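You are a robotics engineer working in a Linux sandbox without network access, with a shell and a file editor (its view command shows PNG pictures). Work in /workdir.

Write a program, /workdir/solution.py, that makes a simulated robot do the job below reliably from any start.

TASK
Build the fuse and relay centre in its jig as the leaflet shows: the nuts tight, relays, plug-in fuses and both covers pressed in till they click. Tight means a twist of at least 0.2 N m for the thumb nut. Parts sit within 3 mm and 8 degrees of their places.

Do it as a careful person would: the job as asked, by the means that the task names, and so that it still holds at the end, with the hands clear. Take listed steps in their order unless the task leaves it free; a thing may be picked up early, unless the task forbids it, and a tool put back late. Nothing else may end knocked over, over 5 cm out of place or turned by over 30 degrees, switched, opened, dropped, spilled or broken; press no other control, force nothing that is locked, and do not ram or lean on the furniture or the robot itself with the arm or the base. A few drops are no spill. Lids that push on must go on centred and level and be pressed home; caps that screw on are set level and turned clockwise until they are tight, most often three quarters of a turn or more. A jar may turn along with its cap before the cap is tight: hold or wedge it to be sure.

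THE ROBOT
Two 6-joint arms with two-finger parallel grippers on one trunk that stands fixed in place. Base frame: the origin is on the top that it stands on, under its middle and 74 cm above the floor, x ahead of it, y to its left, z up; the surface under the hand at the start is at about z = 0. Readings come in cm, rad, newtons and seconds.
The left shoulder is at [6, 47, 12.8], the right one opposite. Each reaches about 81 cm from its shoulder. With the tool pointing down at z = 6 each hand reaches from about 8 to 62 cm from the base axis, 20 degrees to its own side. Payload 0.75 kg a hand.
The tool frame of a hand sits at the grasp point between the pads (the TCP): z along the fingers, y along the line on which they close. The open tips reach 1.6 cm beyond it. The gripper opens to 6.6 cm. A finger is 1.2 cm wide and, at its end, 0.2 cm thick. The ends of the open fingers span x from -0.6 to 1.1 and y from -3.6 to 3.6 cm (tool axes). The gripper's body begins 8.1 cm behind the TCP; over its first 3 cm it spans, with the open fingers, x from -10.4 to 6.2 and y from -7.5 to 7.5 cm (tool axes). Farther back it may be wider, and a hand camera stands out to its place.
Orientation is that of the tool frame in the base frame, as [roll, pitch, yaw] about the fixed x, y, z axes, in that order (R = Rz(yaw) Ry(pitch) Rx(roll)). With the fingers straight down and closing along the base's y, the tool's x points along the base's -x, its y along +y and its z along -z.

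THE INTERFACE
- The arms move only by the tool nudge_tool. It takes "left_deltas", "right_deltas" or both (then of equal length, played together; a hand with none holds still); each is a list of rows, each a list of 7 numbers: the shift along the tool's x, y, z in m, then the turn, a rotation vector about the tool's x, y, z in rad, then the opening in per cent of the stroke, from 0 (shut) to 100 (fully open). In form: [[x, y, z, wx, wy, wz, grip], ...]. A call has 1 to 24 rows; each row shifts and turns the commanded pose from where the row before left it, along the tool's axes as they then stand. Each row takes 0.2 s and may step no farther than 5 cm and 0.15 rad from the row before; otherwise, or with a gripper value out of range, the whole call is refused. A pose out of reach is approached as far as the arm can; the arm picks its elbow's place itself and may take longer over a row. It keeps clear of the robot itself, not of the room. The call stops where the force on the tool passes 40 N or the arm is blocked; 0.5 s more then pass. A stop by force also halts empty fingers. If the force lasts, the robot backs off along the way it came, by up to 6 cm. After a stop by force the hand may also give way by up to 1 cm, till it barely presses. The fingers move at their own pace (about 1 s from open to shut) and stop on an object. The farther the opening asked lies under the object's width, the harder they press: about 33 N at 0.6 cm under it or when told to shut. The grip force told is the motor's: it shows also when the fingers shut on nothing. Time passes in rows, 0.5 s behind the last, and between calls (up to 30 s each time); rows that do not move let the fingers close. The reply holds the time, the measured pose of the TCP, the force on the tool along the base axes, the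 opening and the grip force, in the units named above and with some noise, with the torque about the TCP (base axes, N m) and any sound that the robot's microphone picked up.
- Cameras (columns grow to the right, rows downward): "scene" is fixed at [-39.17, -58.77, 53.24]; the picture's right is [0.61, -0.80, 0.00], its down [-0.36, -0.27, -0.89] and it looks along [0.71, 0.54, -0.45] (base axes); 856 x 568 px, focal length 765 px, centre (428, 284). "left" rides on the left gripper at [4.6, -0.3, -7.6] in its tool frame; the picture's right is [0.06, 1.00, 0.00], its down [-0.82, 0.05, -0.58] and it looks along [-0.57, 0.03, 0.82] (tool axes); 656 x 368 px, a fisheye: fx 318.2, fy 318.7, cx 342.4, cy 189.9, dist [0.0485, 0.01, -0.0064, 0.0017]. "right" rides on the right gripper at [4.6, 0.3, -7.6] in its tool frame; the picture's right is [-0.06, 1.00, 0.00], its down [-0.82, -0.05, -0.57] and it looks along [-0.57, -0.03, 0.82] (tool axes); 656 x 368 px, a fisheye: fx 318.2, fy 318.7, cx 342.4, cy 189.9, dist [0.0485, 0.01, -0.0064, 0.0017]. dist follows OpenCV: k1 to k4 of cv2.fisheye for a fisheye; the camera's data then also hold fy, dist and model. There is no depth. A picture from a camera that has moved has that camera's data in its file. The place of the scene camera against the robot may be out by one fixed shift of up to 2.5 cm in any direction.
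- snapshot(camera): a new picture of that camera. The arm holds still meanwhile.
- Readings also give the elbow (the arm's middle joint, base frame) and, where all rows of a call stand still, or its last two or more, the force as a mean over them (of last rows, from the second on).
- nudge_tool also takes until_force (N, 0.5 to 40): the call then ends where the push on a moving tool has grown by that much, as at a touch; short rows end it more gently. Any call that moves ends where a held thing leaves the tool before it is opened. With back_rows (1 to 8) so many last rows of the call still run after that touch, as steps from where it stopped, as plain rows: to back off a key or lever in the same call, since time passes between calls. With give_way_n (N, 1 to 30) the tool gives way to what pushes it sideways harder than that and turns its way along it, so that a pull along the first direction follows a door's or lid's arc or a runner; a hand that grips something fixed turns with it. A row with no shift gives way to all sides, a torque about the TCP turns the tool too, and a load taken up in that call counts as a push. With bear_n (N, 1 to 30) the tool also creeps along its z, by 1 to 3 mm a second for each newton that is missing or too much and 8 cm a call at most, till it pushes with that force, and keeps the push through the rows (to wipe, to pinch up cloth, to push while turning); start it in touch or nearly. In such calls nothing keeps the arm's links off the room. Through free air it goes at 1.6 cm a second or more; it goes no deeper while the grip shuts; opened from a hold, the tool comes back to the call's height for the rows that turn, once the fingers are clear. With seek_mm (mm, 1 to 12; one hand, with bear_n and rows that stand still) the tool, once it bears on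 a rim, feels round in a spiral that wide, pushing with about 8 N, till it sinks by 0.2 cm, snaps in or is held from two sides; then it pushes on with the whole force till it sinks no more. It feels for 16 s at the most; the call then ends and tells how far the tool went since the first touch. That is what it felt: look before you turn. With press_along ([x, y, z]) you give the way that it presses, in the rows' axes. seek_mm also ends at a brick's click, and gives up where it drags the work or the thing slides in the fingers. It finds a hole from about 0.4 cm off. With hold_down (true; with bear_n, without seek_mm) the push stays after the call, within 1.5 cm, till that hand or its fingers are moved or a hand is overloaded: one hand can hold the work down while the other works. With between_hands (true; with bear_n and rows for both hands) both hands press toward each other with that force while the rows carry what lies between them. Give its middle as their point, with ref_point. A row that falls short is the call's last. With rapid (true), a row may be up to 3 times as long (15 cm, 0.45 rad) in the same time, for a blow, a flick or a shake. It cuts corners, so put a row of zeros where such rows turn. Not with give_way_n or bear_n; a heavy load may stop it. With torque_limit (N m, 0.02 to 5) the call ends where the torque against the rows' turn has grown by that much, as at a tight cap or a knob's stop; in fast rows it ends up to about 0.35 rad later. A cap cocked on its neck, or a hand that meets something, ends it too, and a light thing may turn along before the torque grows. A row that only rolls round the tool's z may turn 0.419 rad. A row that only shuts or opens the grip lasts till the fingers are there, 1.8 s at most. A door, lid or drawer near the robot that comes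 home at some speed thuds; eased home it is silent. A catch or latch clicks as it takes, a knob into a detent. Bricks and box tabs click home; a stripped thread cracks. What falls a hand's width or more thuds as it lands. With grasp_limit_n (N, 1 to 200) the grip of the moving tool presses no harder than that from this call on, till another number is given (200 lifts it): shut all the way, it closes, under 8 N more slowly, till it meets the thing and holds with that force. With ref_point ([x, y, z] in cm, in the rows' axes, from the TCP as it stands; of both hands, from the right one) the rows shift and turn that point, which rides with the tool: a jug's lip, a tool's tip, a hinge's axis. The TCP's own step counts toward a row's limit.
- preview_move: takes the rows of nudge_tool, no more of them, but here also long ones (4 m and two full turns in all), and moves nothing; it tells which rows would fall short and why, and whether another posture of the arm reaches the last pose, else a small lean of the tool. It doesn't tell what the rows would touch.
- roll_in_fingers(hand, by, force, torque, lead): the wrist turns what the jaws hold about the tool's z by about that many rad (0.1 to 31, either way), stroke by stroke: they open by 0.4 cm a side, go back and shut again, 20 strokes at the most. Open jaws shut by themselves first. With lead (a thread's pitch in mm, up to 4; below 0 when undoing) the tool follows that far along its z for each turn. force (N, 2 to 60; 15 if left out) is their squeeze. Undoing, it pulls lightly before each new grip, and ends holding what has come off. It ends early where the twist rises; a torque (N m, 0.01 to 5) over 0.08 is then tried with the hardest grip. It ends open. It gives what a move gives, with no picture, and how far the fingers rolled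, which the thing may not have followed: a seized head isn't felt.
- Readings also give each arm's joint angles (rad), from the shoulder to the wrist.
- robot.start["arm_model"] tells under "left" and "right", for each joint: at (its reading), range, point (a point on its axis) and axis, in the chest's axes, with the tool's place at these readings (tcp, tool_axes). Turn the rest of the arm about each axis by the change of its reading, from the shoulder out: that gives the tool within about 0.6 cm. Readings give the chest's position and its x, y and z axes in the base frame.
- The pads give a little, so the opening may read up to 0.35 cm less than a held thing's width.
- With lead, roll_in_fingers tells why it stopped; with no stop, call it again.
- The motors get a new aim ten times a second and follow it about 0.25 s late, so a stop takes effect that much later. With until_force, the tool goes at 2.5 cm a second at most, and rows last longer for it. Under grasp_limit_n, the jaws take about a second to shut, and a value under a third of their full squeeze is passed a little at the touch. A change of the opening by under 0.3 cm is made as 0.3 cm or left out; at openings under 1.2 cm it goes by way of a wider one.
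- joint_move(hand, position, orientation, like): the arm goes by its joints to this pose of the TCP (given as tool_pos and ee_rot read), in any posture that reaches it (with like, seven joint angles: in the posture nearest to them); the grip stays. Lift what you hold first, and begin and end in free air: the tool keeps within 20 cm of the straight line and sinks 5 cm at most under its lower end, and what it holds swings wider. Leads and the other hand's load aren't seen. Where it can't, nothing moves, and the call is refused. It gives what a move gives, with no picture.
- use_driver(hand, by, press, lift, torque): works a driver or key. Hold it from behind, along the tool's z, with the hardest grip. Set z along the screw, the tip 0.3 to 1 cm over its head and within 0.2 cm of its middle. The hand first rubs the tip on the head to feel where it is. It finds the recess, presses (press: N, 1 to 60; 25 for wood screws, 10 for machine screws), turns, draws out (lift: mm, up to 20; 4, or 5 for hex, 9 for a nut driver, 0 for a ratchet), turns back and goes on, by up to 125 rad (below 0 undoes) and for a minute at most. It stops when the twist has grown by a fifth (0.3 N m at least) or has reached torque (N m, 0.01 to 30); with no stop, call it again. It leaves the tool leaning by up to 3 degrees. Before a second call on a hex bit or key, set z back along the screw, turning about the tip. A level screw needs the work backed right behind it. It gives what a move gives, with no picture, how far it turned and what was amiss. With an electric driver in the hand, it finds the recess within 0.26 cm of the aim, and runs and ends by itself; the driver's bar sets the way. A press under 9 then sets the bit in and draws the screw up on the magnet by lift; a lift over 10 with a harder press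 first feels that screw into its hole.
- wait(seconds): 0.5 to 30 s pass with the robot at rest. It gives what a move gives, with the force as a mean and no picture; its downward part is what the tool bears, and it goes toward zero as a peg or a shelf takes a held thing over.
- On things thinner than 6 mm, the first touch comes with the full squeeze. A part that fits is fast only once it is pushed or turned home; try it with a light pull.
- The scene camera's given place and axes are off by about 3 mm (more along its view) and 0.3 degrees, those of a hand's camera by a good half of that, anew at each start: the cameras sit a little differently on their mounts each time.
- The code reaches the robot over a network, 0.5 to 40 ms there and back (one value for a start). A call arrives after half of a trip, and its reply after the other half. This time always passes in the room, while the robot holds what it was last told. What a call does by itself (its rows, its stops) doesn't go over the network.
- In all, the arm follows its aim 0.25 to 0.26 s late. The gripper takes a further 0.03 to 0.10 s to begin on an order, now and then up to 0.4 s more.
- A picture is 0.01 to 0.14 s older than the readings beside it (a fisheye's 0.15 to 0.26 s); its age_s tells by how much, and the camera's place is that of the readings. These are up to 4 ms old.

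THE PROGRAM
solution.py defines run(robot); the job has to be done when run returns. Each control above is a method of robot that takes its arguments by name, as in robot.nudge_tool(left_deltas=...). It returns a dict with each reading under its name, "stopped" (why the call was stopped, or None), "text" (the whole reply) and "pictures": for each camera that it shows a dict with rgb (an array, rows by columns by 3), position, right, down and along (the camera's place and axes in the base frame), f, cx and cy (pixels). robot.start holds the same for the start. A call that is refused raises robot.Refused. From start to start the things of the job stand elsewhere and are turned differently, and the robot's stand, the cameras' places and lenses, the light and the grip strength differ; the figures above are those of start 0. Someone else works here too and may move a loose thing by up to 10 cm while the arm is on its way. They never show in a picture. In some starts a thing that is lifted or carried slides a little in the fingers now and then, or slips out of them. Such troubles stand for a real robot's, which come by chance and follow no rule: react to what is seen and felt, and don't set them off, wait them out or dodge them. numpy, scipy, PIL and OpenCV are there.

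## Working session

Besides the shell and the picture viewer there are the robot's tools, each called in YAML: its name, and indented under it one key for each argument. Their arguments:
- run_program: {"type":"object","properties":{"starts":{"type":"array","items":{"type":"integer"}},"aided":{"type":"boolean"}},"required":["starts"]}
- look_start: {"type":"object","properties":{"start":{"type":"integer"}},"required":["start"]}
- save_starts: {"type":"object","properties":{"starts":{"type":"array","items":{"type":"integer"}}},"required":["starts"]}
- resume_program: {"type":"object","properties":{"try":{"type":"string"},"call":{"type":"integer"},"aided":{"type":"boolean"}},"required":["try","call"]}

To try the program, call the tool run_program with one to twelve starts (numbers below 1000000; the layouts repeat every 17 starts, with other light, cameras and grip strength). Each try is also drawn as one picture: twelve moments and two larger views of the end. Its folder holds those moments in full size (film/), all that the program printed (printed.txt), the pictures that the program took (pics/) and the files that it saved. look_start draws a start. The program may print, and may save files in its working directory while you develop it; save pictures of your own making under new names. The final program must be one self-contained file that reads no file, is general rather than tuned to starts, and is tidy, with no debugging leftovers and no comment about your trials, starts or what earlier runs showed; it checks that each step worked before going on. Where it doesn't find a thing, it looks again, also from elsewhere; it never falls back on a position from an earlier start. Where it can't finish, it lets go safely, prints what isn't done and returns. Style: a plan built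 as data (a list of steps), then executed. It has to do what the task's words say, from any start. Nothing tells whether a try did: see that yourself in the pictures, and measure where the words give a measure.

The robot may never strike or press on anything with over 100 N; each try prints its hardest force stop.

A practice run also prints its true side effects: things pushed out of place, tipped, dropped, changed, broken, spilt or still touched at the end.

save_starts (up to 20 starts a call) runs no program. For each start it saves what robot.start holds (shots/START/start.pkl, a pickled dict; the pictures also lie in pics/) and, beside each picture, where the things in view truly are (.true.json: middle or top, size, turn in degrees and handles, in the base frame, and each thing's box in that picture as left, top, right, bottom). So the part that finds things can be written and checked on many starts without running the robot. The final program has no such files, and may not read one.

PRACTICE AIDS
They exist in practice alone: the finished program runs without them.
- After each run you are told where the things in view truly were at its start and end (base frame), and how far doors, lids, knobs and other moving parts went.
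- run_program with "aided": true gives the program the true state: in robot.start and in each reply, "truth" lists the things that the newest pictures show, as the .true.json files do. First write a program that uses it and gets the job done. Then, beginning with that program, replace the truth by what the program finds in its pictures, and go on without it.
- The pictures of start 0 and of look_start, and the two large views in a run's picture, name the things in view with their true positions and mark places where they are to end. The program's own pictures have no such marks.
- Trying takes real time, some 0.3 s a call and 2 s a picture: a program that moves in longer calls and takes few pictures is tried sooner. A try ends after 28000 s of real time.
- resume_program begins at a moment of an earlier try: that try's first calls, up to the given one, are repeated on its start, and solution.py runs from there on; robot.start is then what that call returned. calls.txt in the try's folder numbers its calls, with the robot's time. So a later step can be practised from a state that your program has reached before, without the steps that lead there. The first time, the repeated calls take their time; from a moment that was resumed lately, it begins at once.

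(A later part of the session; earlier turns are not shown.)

run_program:
  starts: [1028,1033,1034,1035,1036,1038,1039,1032]
  aided: true

```text
start 1028: the program ran to its end; ended at 943 s after 722 calls; force stops 0; side effects: none; picture: runs/047_start1028/film.png
truly, at the start (base frame, cm): copper busbar middle [21.3, 16.8, 0.7], turned -104.0 degrees; strip fuse middle [17.7, 8.1, 0.7], turned -68.0 degrees; strip fuse middle [50.2, 23.9, 0.7], turned 3.0 degrees; power relay middle [10.3, -5.0, 1.3], turned -138.0 degrees; power relay middle [16.6, -17.3, 1.3], turned -175.0 degrees; micro relay middle [11.1, -34.8, 0.8], turned 60.0 degrees; micro relay middle [17.2, -1.5, 0.8], turned 114.0 degrees; plug-in fuse middle [7.3, -29.0, 0.5], turned -171.0 degrees; plug-in fuse middle [31.8, -47.1, 0.5], turned -178.0 degrees; plug-in fuse middle [64.4, -29.3, 0.5], turned 52.0 degrees; plug-in fuse middle [43.1, -17.3, 0.5], turned -66.0 degrees; plug-in fuse middle [25.6, -47.1, 0.5], turned 42.0 degrees; plug-in fuse middle [46.0, -5.1, 0.5], turned 137.0 degrees; thumb nut middle [16.7, 38.8, 1.1], turned 89.0 degrees; thumb nut middle [41.0, 23.2, 1.9], turned -96.0 degrees; thumb nut middle [46.1, 4.4, 1.1], turned 19.0 degrees
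truly, at the end (base frame, cm): copper busbar middle [30.6, 9.1, 4.7], turned 90.0 degrees; strip fuse middle [33.1, 6.5, 4.6], turned -90.0 degrees; strip fuse middle [27.9, 6.6, 4.6], turned 89.0 degrees; power relay middle [10.3, -5.0, 1.3], turned -138.0 degrees; power relay middle [16.6, -17.3, 1.3], turned -175.0 degrees; micro relay middle [11.1, -34.8, 0.8], turned 60.0 degrees; micro relay middle [17.2, -1.5, 0.8], turned 114.0 degrees; plug-in fuse middle [7.3, -29.0, 0.5], turned -171.0 degrees; plug-in fuse middle [31.8, -47.1, 0.5], turned -178.0 degrees; plug-in fuse middle [64.4, -29.3, 0.5], turned 52.0 degrees; plug-in fuse middle [43.1, -17.3, 0.5], turned -66.0 degrees; plug-in fuse middle [25.6, -47.1, 0.5], turned 42.0 degrees; plug-in fuse middle [46.0, -5.1, 0.5], turned 137.0 degrees; thumb nut middle [33.1, 9.1, 5.5], turned -118.0 degrees; thumb nut middle [33.1, 4.0, 5.5], turned 142.0 degrees; thumb nut middle [27.9, 9.1, 5.5], turned 70.0 degrees
END troubles 1 t=943 calls=722 cpu=63 real=1320

start 1033: the program ran to its end; ended at 942 s after 709 calls; force stops 0; side effects: none; picture: runs/047_start1033/film.png
truly, at the start (base frame, cm): copper busbar middle [19.1, 6.0, 0.7], turned 76.0 degrees; strip fuse middle [13.2, 13.4, 0.9], turned 172.0 degrees; strip fuse middle [60.1, 22.6, 0.7], turned 81.0 degrees; power relay middle [23.3, -38.0, 2.7], turned 0.0 degrees; power relay middle [26.8, -50.2, 1.3], turned 26.0 degrees; micro relay middle [14.6, -14.6, 0.8], turned -91.0 degrees; micro relay middle [8.2, -22.4, 0.8], turned 179.0 degrees; plug-in fuse middle [29.1, -56.1, 0.5], turned 77.0 degrees; plug-in fuse middle [13.3, -35.8, 0.5], turned -163.0 degrees; plug-in fuse middle [39.7, -7.3, 0.7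], turned -12.0 degrees; plug-in fuse middle [41.6, -20.0, 0.5], turned 76.0 degrees; plug-in fuse middle [38.0, -26.3, 0.5], turned -119.0 degrees; plug-in fuse middle [30.6, -27.8, 0.5], turned 114.0 degrees; thumb nut middle [37.5, 16.0, 1.1], turned -9.0 degrees; thumb nut middle [42.6, 5.3, 1.1], turned -179.0 degrees; thumb nut middle [11.8, -7.3, 1.1], turned -119.0 degrees
truly, at the end (base frame, cm): copper busbar middle [30.5, 4.2, 4.7], turned 90.0 degrees; strip fuse middle [33.1, 1.6, 4.6], turned 89.0 degrees; strip fuse middle [28.0, 1.6, 4.6], turned 90.0 degrees; power relay middle [23.3, -38.0, 2.7], turned 0.0 degrees; power relay middle [26.8, -50.2, 1.3], turned 26.0 degrees; micro relay middle [14.6, -14.6, 0.8], turned -91.0 degrees; micro relay middle [8.2, -22.4, 0.8], turned 179.0 degrees; plug-in fuse middle [29.1, -56.1, 0.5], turned 77.0 degrees; plug-in fuse middle [13.3, -35.8, 0.5], turned -163.0 degrees; plug-in fuse middle [39.7, -7.3, 0.7], turned -12.0 degrees; plug-in fuse middle [41.6, -20.0, 0.5], turned 76.0 degrees; plug-in fuse middle [38.0, -26.3, 0.5], turned -119.0 degrees; plug-in fuse middle [30.6, -27.8, 0.5], turned 114.0 degrees; thumb nut middle [33.1, 4.2, 5.5], turned -64.0 degrees; thumb nut middle [27.9, -0.9, 5.5], turned 35.0 degrees; thumb nut middle [33.1, -0.9, 5.5], turned -89.0 degrees
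END troubles 2 t=942 calls=709 cpu=66 real=1318

start 1034: the program ran to its end; ended at 845 s after 659 calls; force stops 0; side effects: none; picture: runs/047_start1034/film.png
truly, at the start (base frame, cm): copper busbar middle [23.0, 23.6, 0.7], turned 92.0 degrees; strip fuse middle [45.0, 44.6, 0.7], turned 10.0 degrees; strip fuse middle [13.9, 31.7, 0.7], turned 38.0 degrees; power relay middle [31.6, -16.3, 1.3], turned 83.0 degrees; power relay middle [6.2, -15.2, 1.3], turned -37.0 degrees; micro relay middle [16.3, -9.4, 0.8], turned 8.0 degrees; micro relay middle [5.2, -8.7, 0.8], turned 136.0 degrees; plug-in fuse middle [13.2, 12.0, 0.5], turned 124.0 degrees; plug-in fuse middle [43.3, -14.5, 0.5], turned 91.0 degrees; plug-in fuse middle [44.0, -7.0, 0.5], turned -13.0 degrees; plug-in fuse middle [25.5, -45.9, 0.5], turned -9.0 degrees; plug-in fuse middle [7.4, -25.5, 0.5], turned 59.0 degrees; plug-in fuse middle [15.8, -1.3, 0.5], turned 60.0 degrees; thumb nut middle [37.7, 21.4, 1.1], turned -124.0 degrees; thumb nut middle [30.2, 47.9, 1.1], turned 85.0 degrees; thumb nut middle [43.6, 23.4, 1.1], turned 54.0 degrees
truly, at the end (base frame, cm): copper busbar middle [30.5, 14.2, 4.7], turned 90.0 degrees; strip fuse middle [33.1, 11.6, 4.6], turned -90.0 degrees; strip fuse middle [27.9, 11.6, 4.6], turned 90.0 degrees; power relay middle [31.6, -16.3, 1.3], turned 83.0 degrees; power relay middle [6.2, -15.2, 1.3], turned -37.0 degrees; micro relay middle [16.3, -9.4, 0.8], turned 8.0 degrees; micro relay middle [5.2, -8.7, 0.8], turned 136.0 degrees; plug-in fuse middle [13.2, 12.0, 0.5], turned 124.0 degrees; plug-in fuse middle [43.3, -14.5, 0.5], turned 91.0 degrees; plug-in fuse middle [44.0, -7.0, 0.5], turned -13.0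 degrees; plug-in fuse middle [25.5, -45.9, 0.5], turned -9.0 degrees; plug-in fuse middle [7.4, -25.5, 0.5], turned 59.0 degrees; plug-in fuse middle [15.8, -1.3, 0.5], turned 60.0 degrees; thumb nut middle [27.9, 14.2, 5.5], turned 130.0 degrees; thumb nut middle [33.1, 14.2, 5.5], turned -80.0 degrees; thumb nut middle [27.9, 9.1, 5.5], turned -29.0 degrees
END troubles 0 t=845 calls=659 cpu=61 real=1245

start 1035: the program ran to its end; ended at 888 s after 671 calls; force stops 0; side effects: none; picture: runs/047_start1035/film.png
truly, at the start (base frame, cm): copper busbar middle [44.1, 15.8, 0.7], turned -175.0 degrees; strip fuse middle [18.7, 39.9, 0.7], turned -82.0 degrees; strip fuse middle [43.1, 38.2, 1.5], turned 103.0 degrees; power relay middle [16.3, -14.8, 1.3], turned 60.0 degrees; power relay middle [10.7, -15.9, 1.3], turned -74.0 degrees; micro relay middle [14.1, -35.2, 0.8], turned 129.0 degrees; micro relay middle [33.0, -44.2, 0.8], turned 43.0 degrees; plug-in fuse middle [27.4, -51.0, 0.5], turned -31.0 degrees; plug-in fuse middle [42.1, -15.9, 0.5], turned 160.0 degrees; plug-in fuse middle [21.5, -0.6, 0.9], turned -180.0 degrees; plug-in fuse middle [41.7, -48.2, 0.5], turned 6.0 degrees; plug-in fuse middle [15.0, -22.3, 0.5], turned -2.0 degrees; plug-in fuse middle [40.0, -3.2, 0.5], turned -169.0 degrees; thumb nut middle [13.4, 3.1, 1.1], turned -53.0 degrees; thumb nut middle [44.3, 26.3, 1.3], turned -95.0 degrees; thumb nut middle [13.7, 15.1, 1.1], turned 72.0 degrees
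truly, at the end (base frame, cm): copper busbar middle [30.4, 9.2, 4.7], turned -90.0 degrees; strip fuse middle [33.0, 6.6, 4.6], turned 90.0 degrees; strip fuse middle [27.9, 6.6, 4.6], turned -90.0 degrees; power relay middle [16.3, -14.8, 1.3], turned 60.0 degrees; power relay middle [10.7, -15.9, 1.3], turned -74.0 degrees; micro relay middle [14.1, -35.2, 0.8], turned 129.0 degrees; micro relay middle [33.0, -44.2, 0.8], turned 43.0 degrees; plug-in fuse middle [27.4, -51.0, 0.5], turned -31.0 degrees; plug-in fuse middle [42.1, -15.9, 0.5], turned 160.0 degrees; plug-in fuse middle [21.5, -0.6, 0.9], turned -180.0 degrees; plug-in fuse middle [41.7, -48.2, 0.5], turned 6.0 degrees; plug-in fuse middle [15.0, -22.3, 0.5], turned -2.0 degrees; plug-in fuse middle [40.0, -3.2, 0.5], turned -169.0 degrees; thumb nut middle [27.8, 4.1, 5.5], turned -137.0 degrees; thumb nut middle [33.0, 4.1, 5.5], turned -101.0 degrees; thumb nut middle [27.8, 9.2, 5.5], turned -117.0 degrees
END troubles 0 t=888 calls=671 cpu=57 real=1260

start 1036: the program ran to its end; ended at 852 s after 646 calls; force stops 0; side effects: none; picture: runs/047_start1036/film.png
truly, at the start (base frame, cm): copper busbar middle [17.6, 33.6, 0.7], turned -18.0 degrees; strip fuse middle [40.3, 22.1, 0.7], turned 97.0 degrees; strip fuse middle [39.8, 33.9, 1.5], turned -37.0 degrees; power relay middle [42.5, 0.1, 1.3], turned 178.0 degrees; power relay middle [30.4, -35.0, 1.3], turned -163.0 degrees; micro relay middle [16.7, 16.6, 0.8], turned -141.0 degrees; micro relay middle [14.6, 6.8, 0.8], turned -134.0 degrees; plug-in fuse middle [19.6, -11.3, 0.5], turned 143.0 degrees; plug-in fuse middle [11.9, -21.1, 0.5], turned 122.0 degrees; plug-in fuse middle [27.6, -10.7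, 0.5], turned 163.0 degrees; plug-in fuse middle [20.5, 4.9, 0.5], turned 52.0 degrees; plug-in fuse middle [13.5, -29.3, 0.5], turned -165.0 degrees; plug-in fuse middle [17.2, -5.3, 0.5], turned 14.0 degrees; thumb nut middle [21.2, 54.3, 1.1], turned -118.0 degrees; thumb nut middle [45.1, 22.5, 1.1], turned 21.0 degrees; thumb nut middle [44.0, 5.6, 1.1], turned 5.0 degrees
truly, at the end (base frame, cm): copper busbar middle [30.5, 19.2, 4.7], turned -90.0 degrees; strip fuse middle [33.0, 16.6, 4.6], turned 90.0 degrees; strip fuse middle [27.9, 16.6, 4.6], turned -91.0 degrees; power relay middle [42.5, 0.1, 1.3], turned 178.0 degrees; power relay middle [30.4, -35.0, 1.3], turned -163.0 degrees; micro relay middle [16.7, 16.6, 0.8], turned -141.0 degrees; micro relay middle [14.6, 6.8, 0.8], turned -134.0 degrees; plug-in fuse middle [19.6, -11.3, 0.5], turned 143.0 degrees; plug-in fuse middle [11.9, -21.1, 0.5], turned 122.0 degrees; plug-in fuse middle [27.6, -10.7, 0.5], turned 163.0 degrees; plug-in fuse middle [20.5, 4.9, 0.5], turned 52.0 degrees; plug-in fuse middle [13.5, -29.3, 0.5], turned -165.0 degrees; plug-in fuse middle [17.2, -5.3, 0.5], turned 14.0 degrees; thumb nut middle [33.1, 19.2, 5.5], turned 25.0 degrees; thumb nut middle [33.1, 14.1, 5.5], turned 127.0 degrees; thumb nut middle [27.9, 14.1, 5.5], turned -130.0 degrees
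END troubles 0 t=852 calls=646 cpu=58 real=1273

start 1038: the program ran to its end; ended at 1078 s after 814 calls; force stops 0; side effects: none; picture: runs/047_start1038/film.png
truly, at the start (base frame, cm): copper busbar middle [21.3, 14.4, 1.3], turned -25.0 degrees; strip fuse middle [20.1, 32.0, 1.5], turned 87.0 degrees; strip fuse middle [31.4, 40.5, 0.7], turned -51.0 degrees; power relay middle [30.5, -25.2, 1.8], turned -77.0 degrees; power relay middle [42.7, -16.9, 1.3], turned -19.0 degrees; micro relay middle [11.8, -12.4, 0.8], turned 44.0 degrees; micro relay middle [39.5, -6.5, 1.1], turned 0.0 degrees; plug-in fuse middle [8.2, -28.0, 0.5], turned 48.0 degrees; plug-in fuse middle [38.0, -24.7, 1.0], turned -90.0 degrees; plug-in fuse middle [16.2, -28.1, 0.5], turned 51.0 degrees; plug-in fuse middle [42.3, -49.8, 0.5], turned 106.0 degrees; plug-in fuse middle [32.6, -50.6, 0.5], turned 15.0 degrees; plug-in fuse middle [11.6, -18.4, 0.5], turned 174.0 degrees; thumb nut middle [19.3, 0.0, 1.1], turned 174.0 degrees; thumb nut middle [36.8, 13.3, 1.2], turned 142.0 degrees; thumb nut middle [42.4, 9.0, 1.1], turned 37.0 degrees
truly, at the end (base frame, cm): copper busbar middle [30.5, 4.2, 4.7], turned -90.0 degrees; strip fuse middle [33.1, 1.6, 4.6], turned 90.0 degrees; strip fuse middle [27.9, 1.6, 4.6], turned -90.0 degrees; power relay middle [30.5, -25.2, 1.8], turned -77.0 degrees; power relay middle [42.7, -16.9, 1.3], turned -19.0 degrees; micro relay middle [11.8, -12.4, 0.8], turned 44.0 degrees; micro relay middle [39.5, -6.5, 1.1], turned 0.0 degrees; plug-in fuse middle [8.2, -28.0, 0.5], turned 48.0 degrees; plug-in fuse middle [38.0, -24.7, 1.0], turned -90.0 degrees; plug-in fuse middle [16.2, -28.1, 0.5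], turned 51.0 degrees; plug-in fuse middle [42.3, -49.8, 0.5], turned 106.0 degrees; plug-in fuse middle [32.6, -50.6, 0.5], turned 15.0 degrees; plug-in fuse middle [11.6, -18.4, 0.5], turned 174.0 degrees; thumb nut middle [27.9, 4.2, 5.5], turned -5.0 degrees; thumb nut middle [33.1, 4.2, 5.5], turned -156.0 degrees; thumb nut middle [33.1, -0.9, 5.5], turned 107.0 degrees
END troubles 2 t=1078 calls=814 cpu=95 real=1547

start 1039: the program ran to its end; ended at 918 s after 724 calls; force stops 0; side effects: none; picture: runs/047_start1039/film.png
truly, at the start (base frame, cm): copper busbar middle [26.4, 41.2, 1.5], turned -67.0 degrees; strip fuse middle [17.9, 2.1, 0.7], turned 127.0 degrees; strip fuse middle [25.8, 28.7, 1.5], turned 87.0 degrees; power relay middle [39.6, -14.0, 1.8], turned 0.0 degrees; power relay middle [7.7, -20.9, 1.3], turned -67.0 degrees; micro relay middle [24.0, -40.4, 0.8], turned -49.0 degrees; micro relay middle [15.7, -8.5, 0.8], turned 44.0 degrees; plug-in fuse middle [8.6, -30.3, 0.5], turned 154.0 degrees; plug-in fuse middle [19.9, -35.2, 1.7], turned 180.0 degrees; plug-in fuse middle [40.8, -0.7, 0.5], turned 83.0 degrees; plug-in fuse middle [15.1, -14.3, 0.5], turned -134.0 degrees; plug-in fuse middle [37.2, -42.3, 0.5], turned -95.0 degrees; plug-in fuse middle [31.3, -42.9, 0.5], turned -35.0 degrees; thumb nut middle [3.1, 14.7, 1.1], turned -41.0 degrees; thumb nut middle [42.0, 16.6, 1.1], turned 16.0 degrees; thumb nut middle [31.1, 23.4, 1.2], turned -174.0 degrees
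truly, at the end (base frame, cm): copper busbar middle [30.4, 14.2, 4.7], turned -90.0 degrees; strip fuse middle [33.0, 11.6, 4.6], turned 90.0 degrees; strip fuse middle [27.9, 11.6, 4.6], turned 90.0 degrees; power relay middle [39.6, -14.0, 1.8], turned 0.0 degrees; power relay middle [7.7, -20.9, 1.3], turned -67.0 degrees; micro relay middle [24.0, -40.4, 0.8], turned -49.0 degrees; micro relay middle [15.7, -8.5, 0.8], turned 44.0 degrees; plug-in fuse middle [8.6, -30.3, 0.5], turned 154.0 degrees; plug-in fuse middle [19.9, -35.2, 1.7], turned 180.0 degrees; plug-in fuse middle [40.8, -0.7, 0.5], turned 83.0 degrees; plug-in fuse middle [15.1, -14.3, 0.5], turned -134.0 degrees; plug-in fuse middle [37.2, -42.3, 0.5], turned -95.0 degrees; plug-in fuse middle [31.3, -42.9, 0.5], turned -35.0 degrees; thumb nut middle [27.9, 14.2, 5.5], turned -87.0 degrees; thumb nut middle [27.9, 9.1, 5.5], turned 179.0 degrees; thumb nut middle [33.0, 9.1, 5.5], turned -65.0 degrees
END troubles 1 t=918 calls=724 cpu=100 real=1390

start 1032: the program ran to its end; ended at 913 s after 698 calls; force stops 0; side effects: none; picture: runs/047_start1032/film.png
truly, at the start (base frame, cm): copper busbar middle [18.4, 10.9, 0.7], turned 23.0 degrees; strip fuse middle [19.6, 48.3, 0.7], turned 118.0 degrees; strip fuse middle [30.7, 21.5, 1.1], turned 34.0 degrees; power relay middle [15.9, -4.7, 1.3], turned 18.0 degrees; power relay middle [34.5, -40.2, 1.3], turned -32.0 degrees; micro relay middle [19.3, -13.7, 0.8], turned 168.0 degrees; micro relay middle [44.5, 3.8, 0.8], turned 47.0 degrees; plug-in fuse middle [38.9, -15.7, 0.5], turned 71.0 degrees; plug-in fuse middle [12.6, -19.0, 0.5], turned 67.0 degrees; plug-in fuse middle [32.3, -46.7, 0.5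], turned -158.0 degrees; plug-in fuse middle [9.8, 0.1, 0.5], turned 55.0 degrees; plug-in fuse middle [43.6, -3.2, 0.5], turned -7.0 degrees; plug-in fuse middle [29.2, -17.7, 0.5], turned -10.0 degrees; thumb nut middle [24.6, 21.8, 1.3], turned 177.0 degrees; thumb nut middle [12.8, 10.0, 1.1], turned 21.0 degrees; thumb nut middle [42.4, 9.2, 1.1], turned -112.0 degrees
truly, at the end (base frame, cm): copper busbar middle [30.5, 14.1, 4.7], turned -90.0 degrees; strip fuse middle [33.1, 11.7, 4.6], turned 90.0 degrees; strip fuse middle [27.9, 11.7, 4.6], turned -91.0 degrees; power relay middle [15.9, -4.7, 1.3], turned 18.0 degrees; power relay middle [34.5, -40.2, 1.3], turned -32.0 degrees; micro relay middle [19.3, -13.7, 0.8], turned 168.0 degrees; micro relay middle [44.5, 3.8, 0.8], turned 47.0 degrees; plug-in fuse middle [38.9, -15.7, 0.5], turned 71.0 degrees; plug-in fuse middle [12.6, -19.0, 0.5], turned 67.0 degrees; plug-in fuse middle [32.3, -46.7, 0.5], turned -158.0 degrees; plug-in fuse middle [9.8, 0.1, 0.5], turned 55.0 degrees; plug-in fuse middle [43.6, -3.2, 0.5], turned -7.0 degrees; plug-in fuse middle [29.2, -17.7, 0.5], turned -10.0 degrees; thumb nut middle [27.9, 14.2, 5.5], turned 153.0 degrees; thumb nut middle [33.1, 9.1, 5.5], turned -71.0 degrees; thumb nut middle [27.9, 9.1, 5.5], turned -133.0 degrees
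END troubles 0 t=913 calls=698 cpu=61 real=1324
```

```bash
cd /workdir && grep "TROUBLE\|STOPPED" runs/047_*/log.txt | cut -c6-160 | head -20; grep -h "   stop \|regrip\|twists" runs/047_*/log.txt | sed 's/stopped in row \([0-9]*\).*/row \1/' | tr -s ' ' | awk '/stop/{printf "\n%s", $0; next}{printf " |%s",$0}' | sed 's/ [0-9]* regrip/ rg/; s/ [0-9]* twists/ tw/' | cut -c1-240 | head -40
```

```text
047_start1028/log.txt: 129   TROUBLE busbar it slipped out of the fingers
047_start1033/log.txt: 170   TROUBLE 150 A strip fuse the fingers did not get down to it
047_start1033/log.txt: 190   TROUBLE 150 A strip fuse the fingers did not get down to it
047_start1038/log.txt: 676   TROUBLE thumb nut 2, near row the nut is not on its stud
047_start1038/log.txt: 687   TROUBLE thumb nut 2, near row it does not sit in its place
047_start1039/log.txt: 690   TROUBLE thumb nut 2, near row the nut is not tight

 385 stop 8 [0.1 0.14 0.1 ] [-0.7 0.6 2.1] [ 0.08 0.16 -0.32] row 9 | rg [ 0.1 -0.04 0.05] [ 2.8 -4.3 1.1] 2.45 | tw [0. 0.33 0.37 0.37] [0.09 0.01 0.04] [-2.9 2.2 -0.2] 2.45
 482 stop 8 [ 0.19 0.08 -0.07] [-0.6 0.7 -0.3] [ 0.24 -0.23 -0.25] row 7 | rg [ 0.19 0.03 -0.02] [-2.3 2.1 0.1] 2.45 | tw [0. 0.26 0.32 0.34 0.46] [ 0.12 0.01 -0.04] [-2.4 2.3 -0.1] 2.45
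 582 stop 8 [ 0.05 0.17 -0.11] [ 3.4 -2.5 1.4] [ 0.17 0.04 -0.27] row 7 | rg [ 0.22 0.07 -0.31] [-4.7 6.5 0.5] 2.45 | tw [0. 0.4 0.46] [ 0.19 0.07 -0.32] [-3.9 2.9 -0.6] 2.48
 705 stop 8 [ 0.13 -0.37 0.09] [-5. 10.8 10.7] [-0.24 -0.02 -0.46] row 9 | rg [ 0.1 -0.12 0. ] [-3.2 3.6 0.1] 2.48 | tw [0. 0.42 0.41] [ 0.08 -0.06 0.01] [ 0.6 -4.2 0.6] 2.48
 346 stop 8 [ 0.09 0.05 -0.13] [ 1.4 -0.7 4.7] [ 0.15 0.15 -0.21] row 6 | rg [-0.03 0.06 0.15] [ 3.2 -4.8 -0.8] 2.45 | tw [0. 0.25 0.26 0.3 0.39 0.42] [0.05 0.05 0.14] [ 5.4 -7.6 1.3] 2.48
 474 stop 8 [-0.02 0.08 -0.07] [-0.2 0.2 1.4] [ 0.03 0.07 -0.12] row 7 | rg [ 0.08 0.04 -0.06] [-2.1 1.6 0.1] 2.45 | tw [0. 0.15 0.22 0.29 0.33 0.33 0.38 0.33 0.26 0.27 0.22 0.36] [ 0.04 -0.05 -0.08] [-1.2 -0.7 -0.9] 2.45
 579 stop 8 [ 0.5 0.06 -0.04] [-2.1 0.5 6.8] [ 0.16 0.22 -0.42] row 6 | rg [0.08 0.06 0.06] [ 0.8 -1.1 -0.1] 2.45 | tw [0. 0.44 0.43] [0.08 0.06 0.05] [-0.2 -2.3 0.4] 2.48
 678 stop 8 [ 0.07 0.08 -0.12] [-1.2 2.5 -0.4] [-0.09 0. -0.14] row 6 | rg [0.26 0.01 0.01] [-0.9 1.7 0.3] 2.45 | tw [0. 0.26 0.25 0.29 0.35 0.35] [ 0.21 -0.02 -0.02] [-2.6 2. -0.5] 2.45
 399 stop 8 [0.1 0.09 0.03] [-0.9 -0.1 -0.3] [ 0.2 0.07 -0.21] row 6 | rg [0.2 0.05 0.03] [-3. 3.1 -0.6] 2.46 | tw [0. 0.29 0.33 0.36 0.38] [ 0.14 0.05 -0.04] [-3.7 4.1 0.3] 2.46
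 497 stop 8 [ 0.24 -0.09 0.01] [-1.1 1. 5.7] [ 0.23 0.14 -0.43] row 7 | rg [ 0.17 -0.03 0.03] [-3. 5.5 0.4] 2.46 | tw [0. 0.41 0.38] [ 0.11 -0.04 0.03] [-0.2 -4.7 -0.1] 2.48
 594 stop 8 [ 0.42 -0. 0.02] [-3.1 5.8 1.1] [ 0.1 0.03 -0.39] row 7 | rg [ 0.25 0.01 -0.02] [-6.2 8.6 -2.4] 2.46 | tw [0. 0.39 0.44] [ 0.28 -0.02 -0.09] [-7.3 8.9 -1.3] 2.46
 690 stop 8 [ 0.12 0.05 -0.1 ] [ 0.8 -1.2 1.9] [ 0.25 0.09 -0.22] row 7 | rg [ 0.12 0.01 -0.08] [-1.2 2.4 0. ] 2.46 | tw [0. 0.28 0.26 0.38 0.43] [ 0.1 -0.03 -0.11] [ 0. -1.4 0.1] 2.46
 324 stop 8 [ 0.05 0.13 -0.06] [-0.2 1.4 2.4] [-0.2 -0.06 -0.18] row 6 | rg [ 0.1 0.1 -0.01] [-2.3 1.7 -0.3] 2.44 | tw [0. 0.22 0.28 0.32 0.33 0.29 0.41 0.34] [ 0.09 0.11 -0.02] [-1.3 -2.3 -0.9] 2.48
 427 stop 8 [ 0.21 0.13 -0.03] [-0.1 0.6 0.7] [ 0.08 0.14 -0.37] row 7 | rg [ 0.05 0.17 -0.05] [-2.1 1. -0.2] 2.44 | tw [0. 0.32 0.4 0.41] [ 0.04 0.19 -0.07] [-0.4 -1.8 -0.1] 2.48
 536 stop 8 [ 0.12 0.11 -0.13] [-3. 2.4 0.3] [-0.18 -0.04 -0.25] row 6 | rg [ 0.07 0.16 -0.03] [ 2.3 -4.1 0.3] 2.44 | tw [0. 0.3 0.36 0.36] [ 0.11 0.16 -0.07] [-4.6 1.2 -0.1] 2.44
 640 stop 8 [ 0.08 0.07 -0.02] [ 1. -0.6 -0.2] [-0.15 0.03 -0.14] row 6 | rg [ 0.03 0.07 -0.03] [ 1.5 -3.1 0.5] 2.44 | tw [0. 0.28 0.31 0.37 0.38] [ 0.07 0.05 -0.05] [ 0.7 -3.7 -0.3] 2.44
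 331 stop 8 [ 0.49 -0.13 -0.13] [-7.9 9.1 2.7] [ 0.01 -0.01 -0.14] row 7 | rg [ 0.18 -0.02 -0.14] [-2.6 1.1 0. ] 2.46 | tw [0. 0.32 0.42 0.41] [ 0.16 -0.06 -0.16] [ 0. -2.1 0.6] 2.5
 428 stop 8 [0.07 0.07 0.06] [-0.4 0.7 0.6] [ 0.02 0.04 -0.33] row 6 | rg [ 0.03 0.04 -0.05] [ 2.1 -5.2 1.9] 2.46 | tw [0. 0.36 0.45] [ 0.05 0.04 -0.06] [-0.8 -0.5 -1.5] 2.46
 552 stop 8 [ 0.07 0.1 -0.17] [ 0.9 -0.1 -0.3] [-0.09 0.21 -0.27] row 6 | rg [-0.05 0.17 -0.21] [ 1. -3. 1.5] 2.46 | tw [0. 0.31 0.27 0.33 0.33 0.38 0.43] [-0.03 0.14 -0.23] [-0.3 -1.2 -0.1] 2.46
 652 stop 8 [0.03 0.09 0.09] [-0.1 -1.5 1. ] [ 0.27 -0.01 -0.16] row 6 | rg [ 0.08 0.02 -0.06] [ 0.7 -0.3 -0.8] 2.46 | tw [0. 0.27 0.29 0.34 0.34] [ 0.1 0.02 -0.08] [-0.6 -0.1 -0.5] 2.46
 323 stop 8 [ 0.16 0.11 -0.05] [-1.1 0.9 0.5] [-0.09 -0.13 -0.19] row 6 | rg [ 0.15 0.09 -0.07] [-2.4 1.3 0.2] 2.45 | tw [0. 0.29 0.32 0.39 0.39] [ 0.13 0.08 -0.07] [-0.7 -2.3 0.4] 2.47
 422 stop 8 [ 0.03 0.1 -0.13] [ 1.8 -2.7 0.2] [ 0.37 -0.01 -0.19] row 6 | rg [0.18 0.06 0.12] [-0.3 -4.2 -2.4] 2.47 | tw [0. 0.27 0.28 0.31 0.38 0.41] [0.17 0.03 0.04] [-2.5 0.7 -2. ] 2.45
 524 stop 8 [0.09 0.08 0.01] [-0.6 1.5 0.2] [ 0.19 -0.1 -0.25] row 8 | rg [ 0.13 -0.09 -0.01] [-3.2 3.1 0.4] 2.47 | tw [0. 0.23 0.29 0.31 0.35 0.36] [ 0.05 -0.09 -0.02] [-2.1 -0.1 0.1] 2.45
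 625 stop 8 [0.03 0.1 0.04] [-1.6 2.5 0.6] [-0.22 0.06 -0.2 ] row 6 | rg [ 0.22 0.08 -0.16] [-2.5 2.3 -0.7] 2.45 | tw [0. 0.23 0.23 0.34 0.32 0.48 0.41] [ 0.12 0.05 -0.14] [-1. -2.7 -0.5] 2.47
 360 stop 8 [ 0.24 -0.06 0.01] [-1.2 1. 0.8] [ 0. 0.18 -0.27] row 7 | rg [ 0.08 0.06 -0.34] [-0.1 -0.1 0.8] 2.44 | tw [0. 0.31 0.25 0.31 0.36 0.36] [ 0.04 0.09 -0.34] [ 1.4 -6.5 3.1] 2.46
 461 stop 8 [ 0.09 0.01 -0.03] [ 0.4 -1.6 3.9] [ 0.04 0.12 -0.2 ] row 6 | rg [-0.05 0.02 0.08] [-1.2 1.1 0.4] 2.46 | tw [0. 0.23 0.3 0.31 0.36 0.43] [-0.04 0.06 0.04] [ 0.6 -4.8 -0.3] 2.44
 561 stop 8 [-0.08 0.11 0.08] [ 3.4 -4.4 1.7] [ 0.05 0.05 -0.32] row 6 | rg [0.07 0.08 0.23] [ 5.4 -9.3 1.8] 2.44 | tw [0. 0.42 0.47] [0.13 0.1 0.21] [ 3.2 -7.9 0.2] 2.46
 797 stop 8 [ 0.65 0.03 -0.04] [-3.8 2.9 3.3] [ 0.16 0.04 -0.04] row 6 | rg [ 0.11 -0. -0.01] [-1.9 2.2 -2.9] 2.46 | tw [0. 0.42 0.41] [ 0.16 -0. -0.06] [-1.8 3. -2.8] 2.49
 344 stop 8 [ 0.13 0.17 -0.07] [-1.7 0.8 0. ] [ 0.32 -0.01 -0.11] row 6 | rg [ 0. 0.18 -0.08] [ 0.1 -2.3 -0.1] 2.46 | tw [0. 0.19 0.28 0.26 0.3 0.34 0.34] [ 0.06 0.22 -0.09] [ 0.2 -3.3 -0.4] 2.46
 445 stop 8 [ 0.36 -0.09 -0.02] [-6.1 5.2 6.5] [ 0.11 0. -0.45] row 7 | rg [0.14 0.07 0.15] [-1.1 -0.2 -0.5] 2.46 | tw [0. 0.38 0.37] [0.13 0.03 0.14] [-0.4 -1.1 0. ] 2.5
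 568 stop 8 [-0.05 0.14 -0.11] [ 2.4 -1.5 -0.7] [ 0.05 0.07 -0.16] row 6 | rg [-0.04 0.11 0.16] [ 2.7 -4.2 0.6] 2.46 | tw [0. 0.28 0.28 0.34 0.37] [0.03 0.16 0.1 ] [ 0.2 -4.1 -1.4] 2.46
 669 stop 8 [ 0.31 -0.07 -0.02] [-5.3 5.7 3.7] [-0.01 -0.03 -0.43] row 7 | rg [ 0.06 0.06 -0.11] [-2. 2.3 -0.1] 2.46 | tw [0. 0.31 0.42 0.32 0.29 0.26 0.22 0.26 0.25 0.32 0.36 0.29] [ 0.01 0.04 -0.17] [-2.1 3.2 -0.5] 2.46
 707 stop 0 [-0.11 -0.09 -0.03] [0.4 0.3 2.2] [-0.07 -0.05 -0.29] row 3 | rg [-0.09 -0.21 0.07] [-0.3 3.2 -1.4] 2.46 | tw [0. 0.4 0.49] [-0.15 -0.23 0.08] [ 3.2 -2.8 0.5] 2.46
```

```bash
cd /workdir && awk '$1>=150 && $1<=215' runs/047_start1033/log.txt | cut -c1-170 | head -30; echo; awk '$1>=150 && $1<=200' runs/046_start1033/log.txt | cut -c1-170 | head -12; echo; awk '$1>=575 && $1<=770' runs/047_start1038/log.txt | cut -c1-170 | head -70
```

```text
 151    box 0.69 seen 766 [ 0.088 -0.029  0.028 -0.001 -0.003  0.001]
 151    measure busbar [-0.02  0.03  0.01] angle 0.9 score 0.66 seen 179
 152 CKPT 150 A strip fuse t=230 cpu=43 real=361
 158   examine 150 A strip fuse 2 [13.61 13.35  0.71] up [-0.01  0.99 -0.1 ] score 0.54 doubt 0.77 odd 0.03
 161   examine 150 A strip fuse 3 [13.6  13.34  0.74] up [-0.    1.   -0.09] score 0.50 doubt 0.73 odd 0.00
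 161   move False left cost 11.01 tilts 35 40 width 2.62 [46.6 45.7  2.5]
 164    last look 0.56 (was 0.50) seen 40 [-0.01  0.02  0.05]
 170    at grip [-0.04 -0.   -0.61] [-1.4 -1.9 17.8]
 170   TROUBLE 150 A strip fuse the fingers did not get down to it
 178   examine 150 A strip fuse 2 [13.64 13.35  0.74] up [ 0.03  0.99 -0.11] score 0.56 doubt 0.76 odd 0.04
 181   examine 150 A strip fuse 3 [13.62 13.35  0.76] up [ 0.02  0.99 -0.11] score 0.52 doubt 0.72 odd 0.00
 181   move False left cost 11.46 tilts 36 40 width 2.62 [46.6 45.7  2.5]
 184    last look 0.53 (was 0.52) seen 40 [-0.01  0.04  0.05]
 190    at grip [ 0.03 -0.04 -0.68] [-0.8 -5.6 21.9]
 190   TROUBLE 150 A strip fuse the fingers did not get down to it
 198   examine 150 A strip fuse 2 [13.64 13.35  0.74] up [ 0.03  0.99 -0.12] score 0.55 doubt 0.74 odd 0.04
 201   examine 150 A strip fuse 3 [13.63 13.35  0.78] up [ 0.03  0.99 -0.1 ] score 0.53 doubt 0.70 odd 0.00
 201   move False right cost 11.39 tilts 36 40 width 2.62 [10.6 -3.   2.1]
 206    last look 0.48 (was 0.53) seen 114 [0.04 0.16 0.03]
 212    at grip [-0.11 -0.07 -0.1 ] [0.5 1.9 2.2]
 213    shut 2.6 2.62

 151    box 0.68 seen 771 [ 0.11   0.095  0.081  0.001 -0.004  0.   ]
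 151    measure busbar [-0.   -0.06 -0.02] angle 0.9 score 0.61 seen 183
 152 CKPT 150 A strip fuse t=229 cpu=40 real=380
 158   examine 150 A strip fuse 2 [13.63 13.36  0.7 ] up [ 0.02  0.99 -0.14] score 0.54 doubt 0.62 odd 0.07
 158   move False left cost 11.13 tilts 38 40 width 2.62 [46.6 45.7  2.5]
 161    last look 0.44 (was 0.54) seen 40 [-0.03  0.05  0.06]
 167    at grip [-0.05  0.03  0.  ] [-0.7 -1.   3.3]
 168    shut 2.6 2.62
 171    in hand 0.36 seen 47 [ 0.165  0.009  0.02   0.002 -0.019 -0.009]
 175    in hand 0.70 seen 31 [ 0.181  0.011  0.049  0.001  0.005 -0.002]
 179    put down [ 0.02 -0.04 -0.01] [ 2.9 -0.7  4.7]
 184    lies 0.38

 580   examine thumb nut 2 [44.72 -2.64  1.69] up [-0.74 -0.33  0.59] score 0.01 doubt 0.85 odd 0.00
 592   stock thumb nut [46.7  4.4  1.7] merit 0.81 score 0.86 strength 15260
 598   examine thumb nut 2 [46.83  4.45  1.58] up [-0.03  0.    1.  ] score 0.84 doubt 0.50 odd 0.00
 598   move False left cost 0.17 tilts 13 15 width 2.6 [44.6 46.   2.4]
 602    last look 0.91 (was 0.84) seen 54 [ 0.01 -0.11 -0.01]
 608    at grip [-0.01 -0.07  0.12] [-2.7  2.   0.7]
 609    shut 2.44 2.6
 612    in hand 0.53 seen 38 [ 0.016  0.023  0.049 -0.    -0.012  0.   ]
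 616    in hand 0.58 seen 38 [ 0.031  0.02   0.022  0.    -0.001  0.   ]
 620    put down [ 0.02 -0.03 -0.13] [2.3 0.  8.5]
 625    lies 0.89
 625   move True left cost 0.09 tilts 0 0 width 2.6 [28.2 -1.1  7.9]
 628    last look 0.85 (was 0.89) seen 61 [-0.02  0.04 -0.  ]
 634    at grip [-0.06  0.08 -0.1 ] [1.  0.4 1.7]
 635    shut 2.44 2.6
 638    in hand 0.74 seen 43 [-0.041  0.034 -0.017  0.     0.011 -0.   ]
 642    in hand 0.79 seen 43 [-0.032  0.041 -0.029 -0.     0.015  0.   ]
 642    box 0.81 seen 529 [-0.052  0.003 -0.06  -0.001  0.    -0.001]
 649    in hand 0.79 seen 43 [-0.033  0.042 -0.029 -0.     0.008 -0.   ]
 649    box 0.79 seen 383 [-0.047 -0.032 -0.044 -0.003  0.002 -0.001]
 649    over its place [ 0.07 -0.16 -0.39] [-0.2 -0.2 -0.2]
 653    entered [-0.01  0.13  0.05] [ 5.1 -7.5 12.8]
 654    seated [-0.    0.1   0.05] [-2.6  7.5 -0.6]
 659    box 0.79 seen 508 [-0.071 -0.049 -0.043 -0.001  0.001 -0.002]
 659    measure thumb nut 2, near row [ 0.01 -0.07  0.69] angle 0.8 score 0.85 seen 61
 662    box 0.82 seen 400 [ 0.021  0.048  0.001  0.002  0.005 -0.002]
 668    at nut [ 0.04 -0.05 -0.12] [-3.5  6.3 -1. ] 0.02
 673    stroke 0 [ 0.23 -0.01 -0.08] [ 1.8 -6.6  1.3] -0.01 2.44
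 676   TROUBLE thumb nut 2, near row the nut is not on its stud
 681    box 0.66 seen 204 [-0.052  0.155 -0.058 -0.001  0.002  0.002]
 681    measure thumb nut 2, near row [-0.03 -0.05 -0.03] angle 0.7 score 0.15 seen 61
 684    box 0.66 seen 204 [-0.052  0.155 -0.058 -0.001  0.002  0.002]
 684    box 0.59 seen 368 [ 0.098  0.147 -0.116  0.003 -0.002  0.003]
 684    measure thumb nut 2, near row [-0.01 -0.02 -0.05] angle 1.9 score 0.15 seen 126
 687    box 0.66 seen 204 [-0.052  0.155 -0.058 -0.001  0.002  0.002]
 687    box 0.59 seen 368 [ 0.098  0.147 -0.116  0.003 -0.002  0.003]
 687    box 0.80 seen 337 [-0.008  0.03   0.079 -0.    -0.002 -0.   ]
 687    measure thumb nut 2, near row [-0.02 -0.02 -0.05] angle 1.5 score 0.12 seen 188
 687   TROUBLE thumb nut 2, near row it does not sit in its place
 694   examine thumb nut 2 [28.38 -1.31  6.01] up [-0.35  0.14 -0.93] score 0.12 doubt 0.94 odd 0.00
 706   stock thumb nut [30.8 -3.   5.3] merit 0.74 score 0.89 strength 12060
 712   examine thumb nut 2 [30.84 -3.09  5.15] up [ 0.06 -0.    1.  ] score 0.85 doubt 0.59 odd 0.00
 712   move True left cost 0.52 tilts 4 0 width 2.6 [28.2 -1.1  7.9]
 715    last look 0.83 (was 0.85) seen 61 [0.09 0.08 0.02]
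 721    at grip [-0.01 -0.03 -0.14] [ 0.7 -2.7  2.7]
 722    shut 2.44 2.6
 725    in hand 0.65 seen 42 [-0.005  0.034 -0.    -0.     0.026 -0.   ]
 728    in hand 0.73 seen 43 [-0.03   0.037  0.076 -0.     0.035 -0.   ]
 728    box 0.82 seen 528 [-0.077 -0.009 -0.041 -0.002 -0.     0.001]
 735    in hand 0.74 seen 43 [-0.028  0.036  0.074 -0.001  0.03   0.   ]
 735    box 0.80 seen 384 [-0.038  0.03  -0.043 -0.002  0.001  0.   ]
 735    over its place [-0.21  0.06 -0.51] [ 0.1  0.2 -0.2]
 741    in hand 0.75 seen 43 [-0.03   0.038  0.075 -0.001  0.031 -0.   ]
 741    box 0.80 seen 380 [-0.021  0.001 -0.055 -0.002 -0.    -0.   ]
 741    over its place [ 0.04 -0.1  -0.19] [-0.1 -0.2  0.2]
 745    entered [ 0.    0.06 -0.01] [ 3.1 -8.  13.2]
 746    seated [ 0.01  0.06 -0.01] [-0.1 -2.3  7.9]
 751    box 0.80 seen 471 [-0.056 -0.01  -0.064 -0.002  0.001 -0.002]
 751    measure thumb nut 2, near row [-0.01 -0.06  0.7 ] angle 0.9 score 0.84 seen 61
 754    box 0.81 seen 388 [ 0.046  0.052 -0.046 -0.     0.002 -0.002]
 760    at nut [ 0.07 -0.1   0.1 ] [-1.9  3.8 -1.7] 0.02
 765    stroke 0 [0.02 0.05 0.38] [ 0.3 -3.1 -0.3] 0.02 2.44
 769    stroke 1 [0.02 0.02 0.37] [ 2.9 -4.4 -0.8] 0.0 2.44
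```

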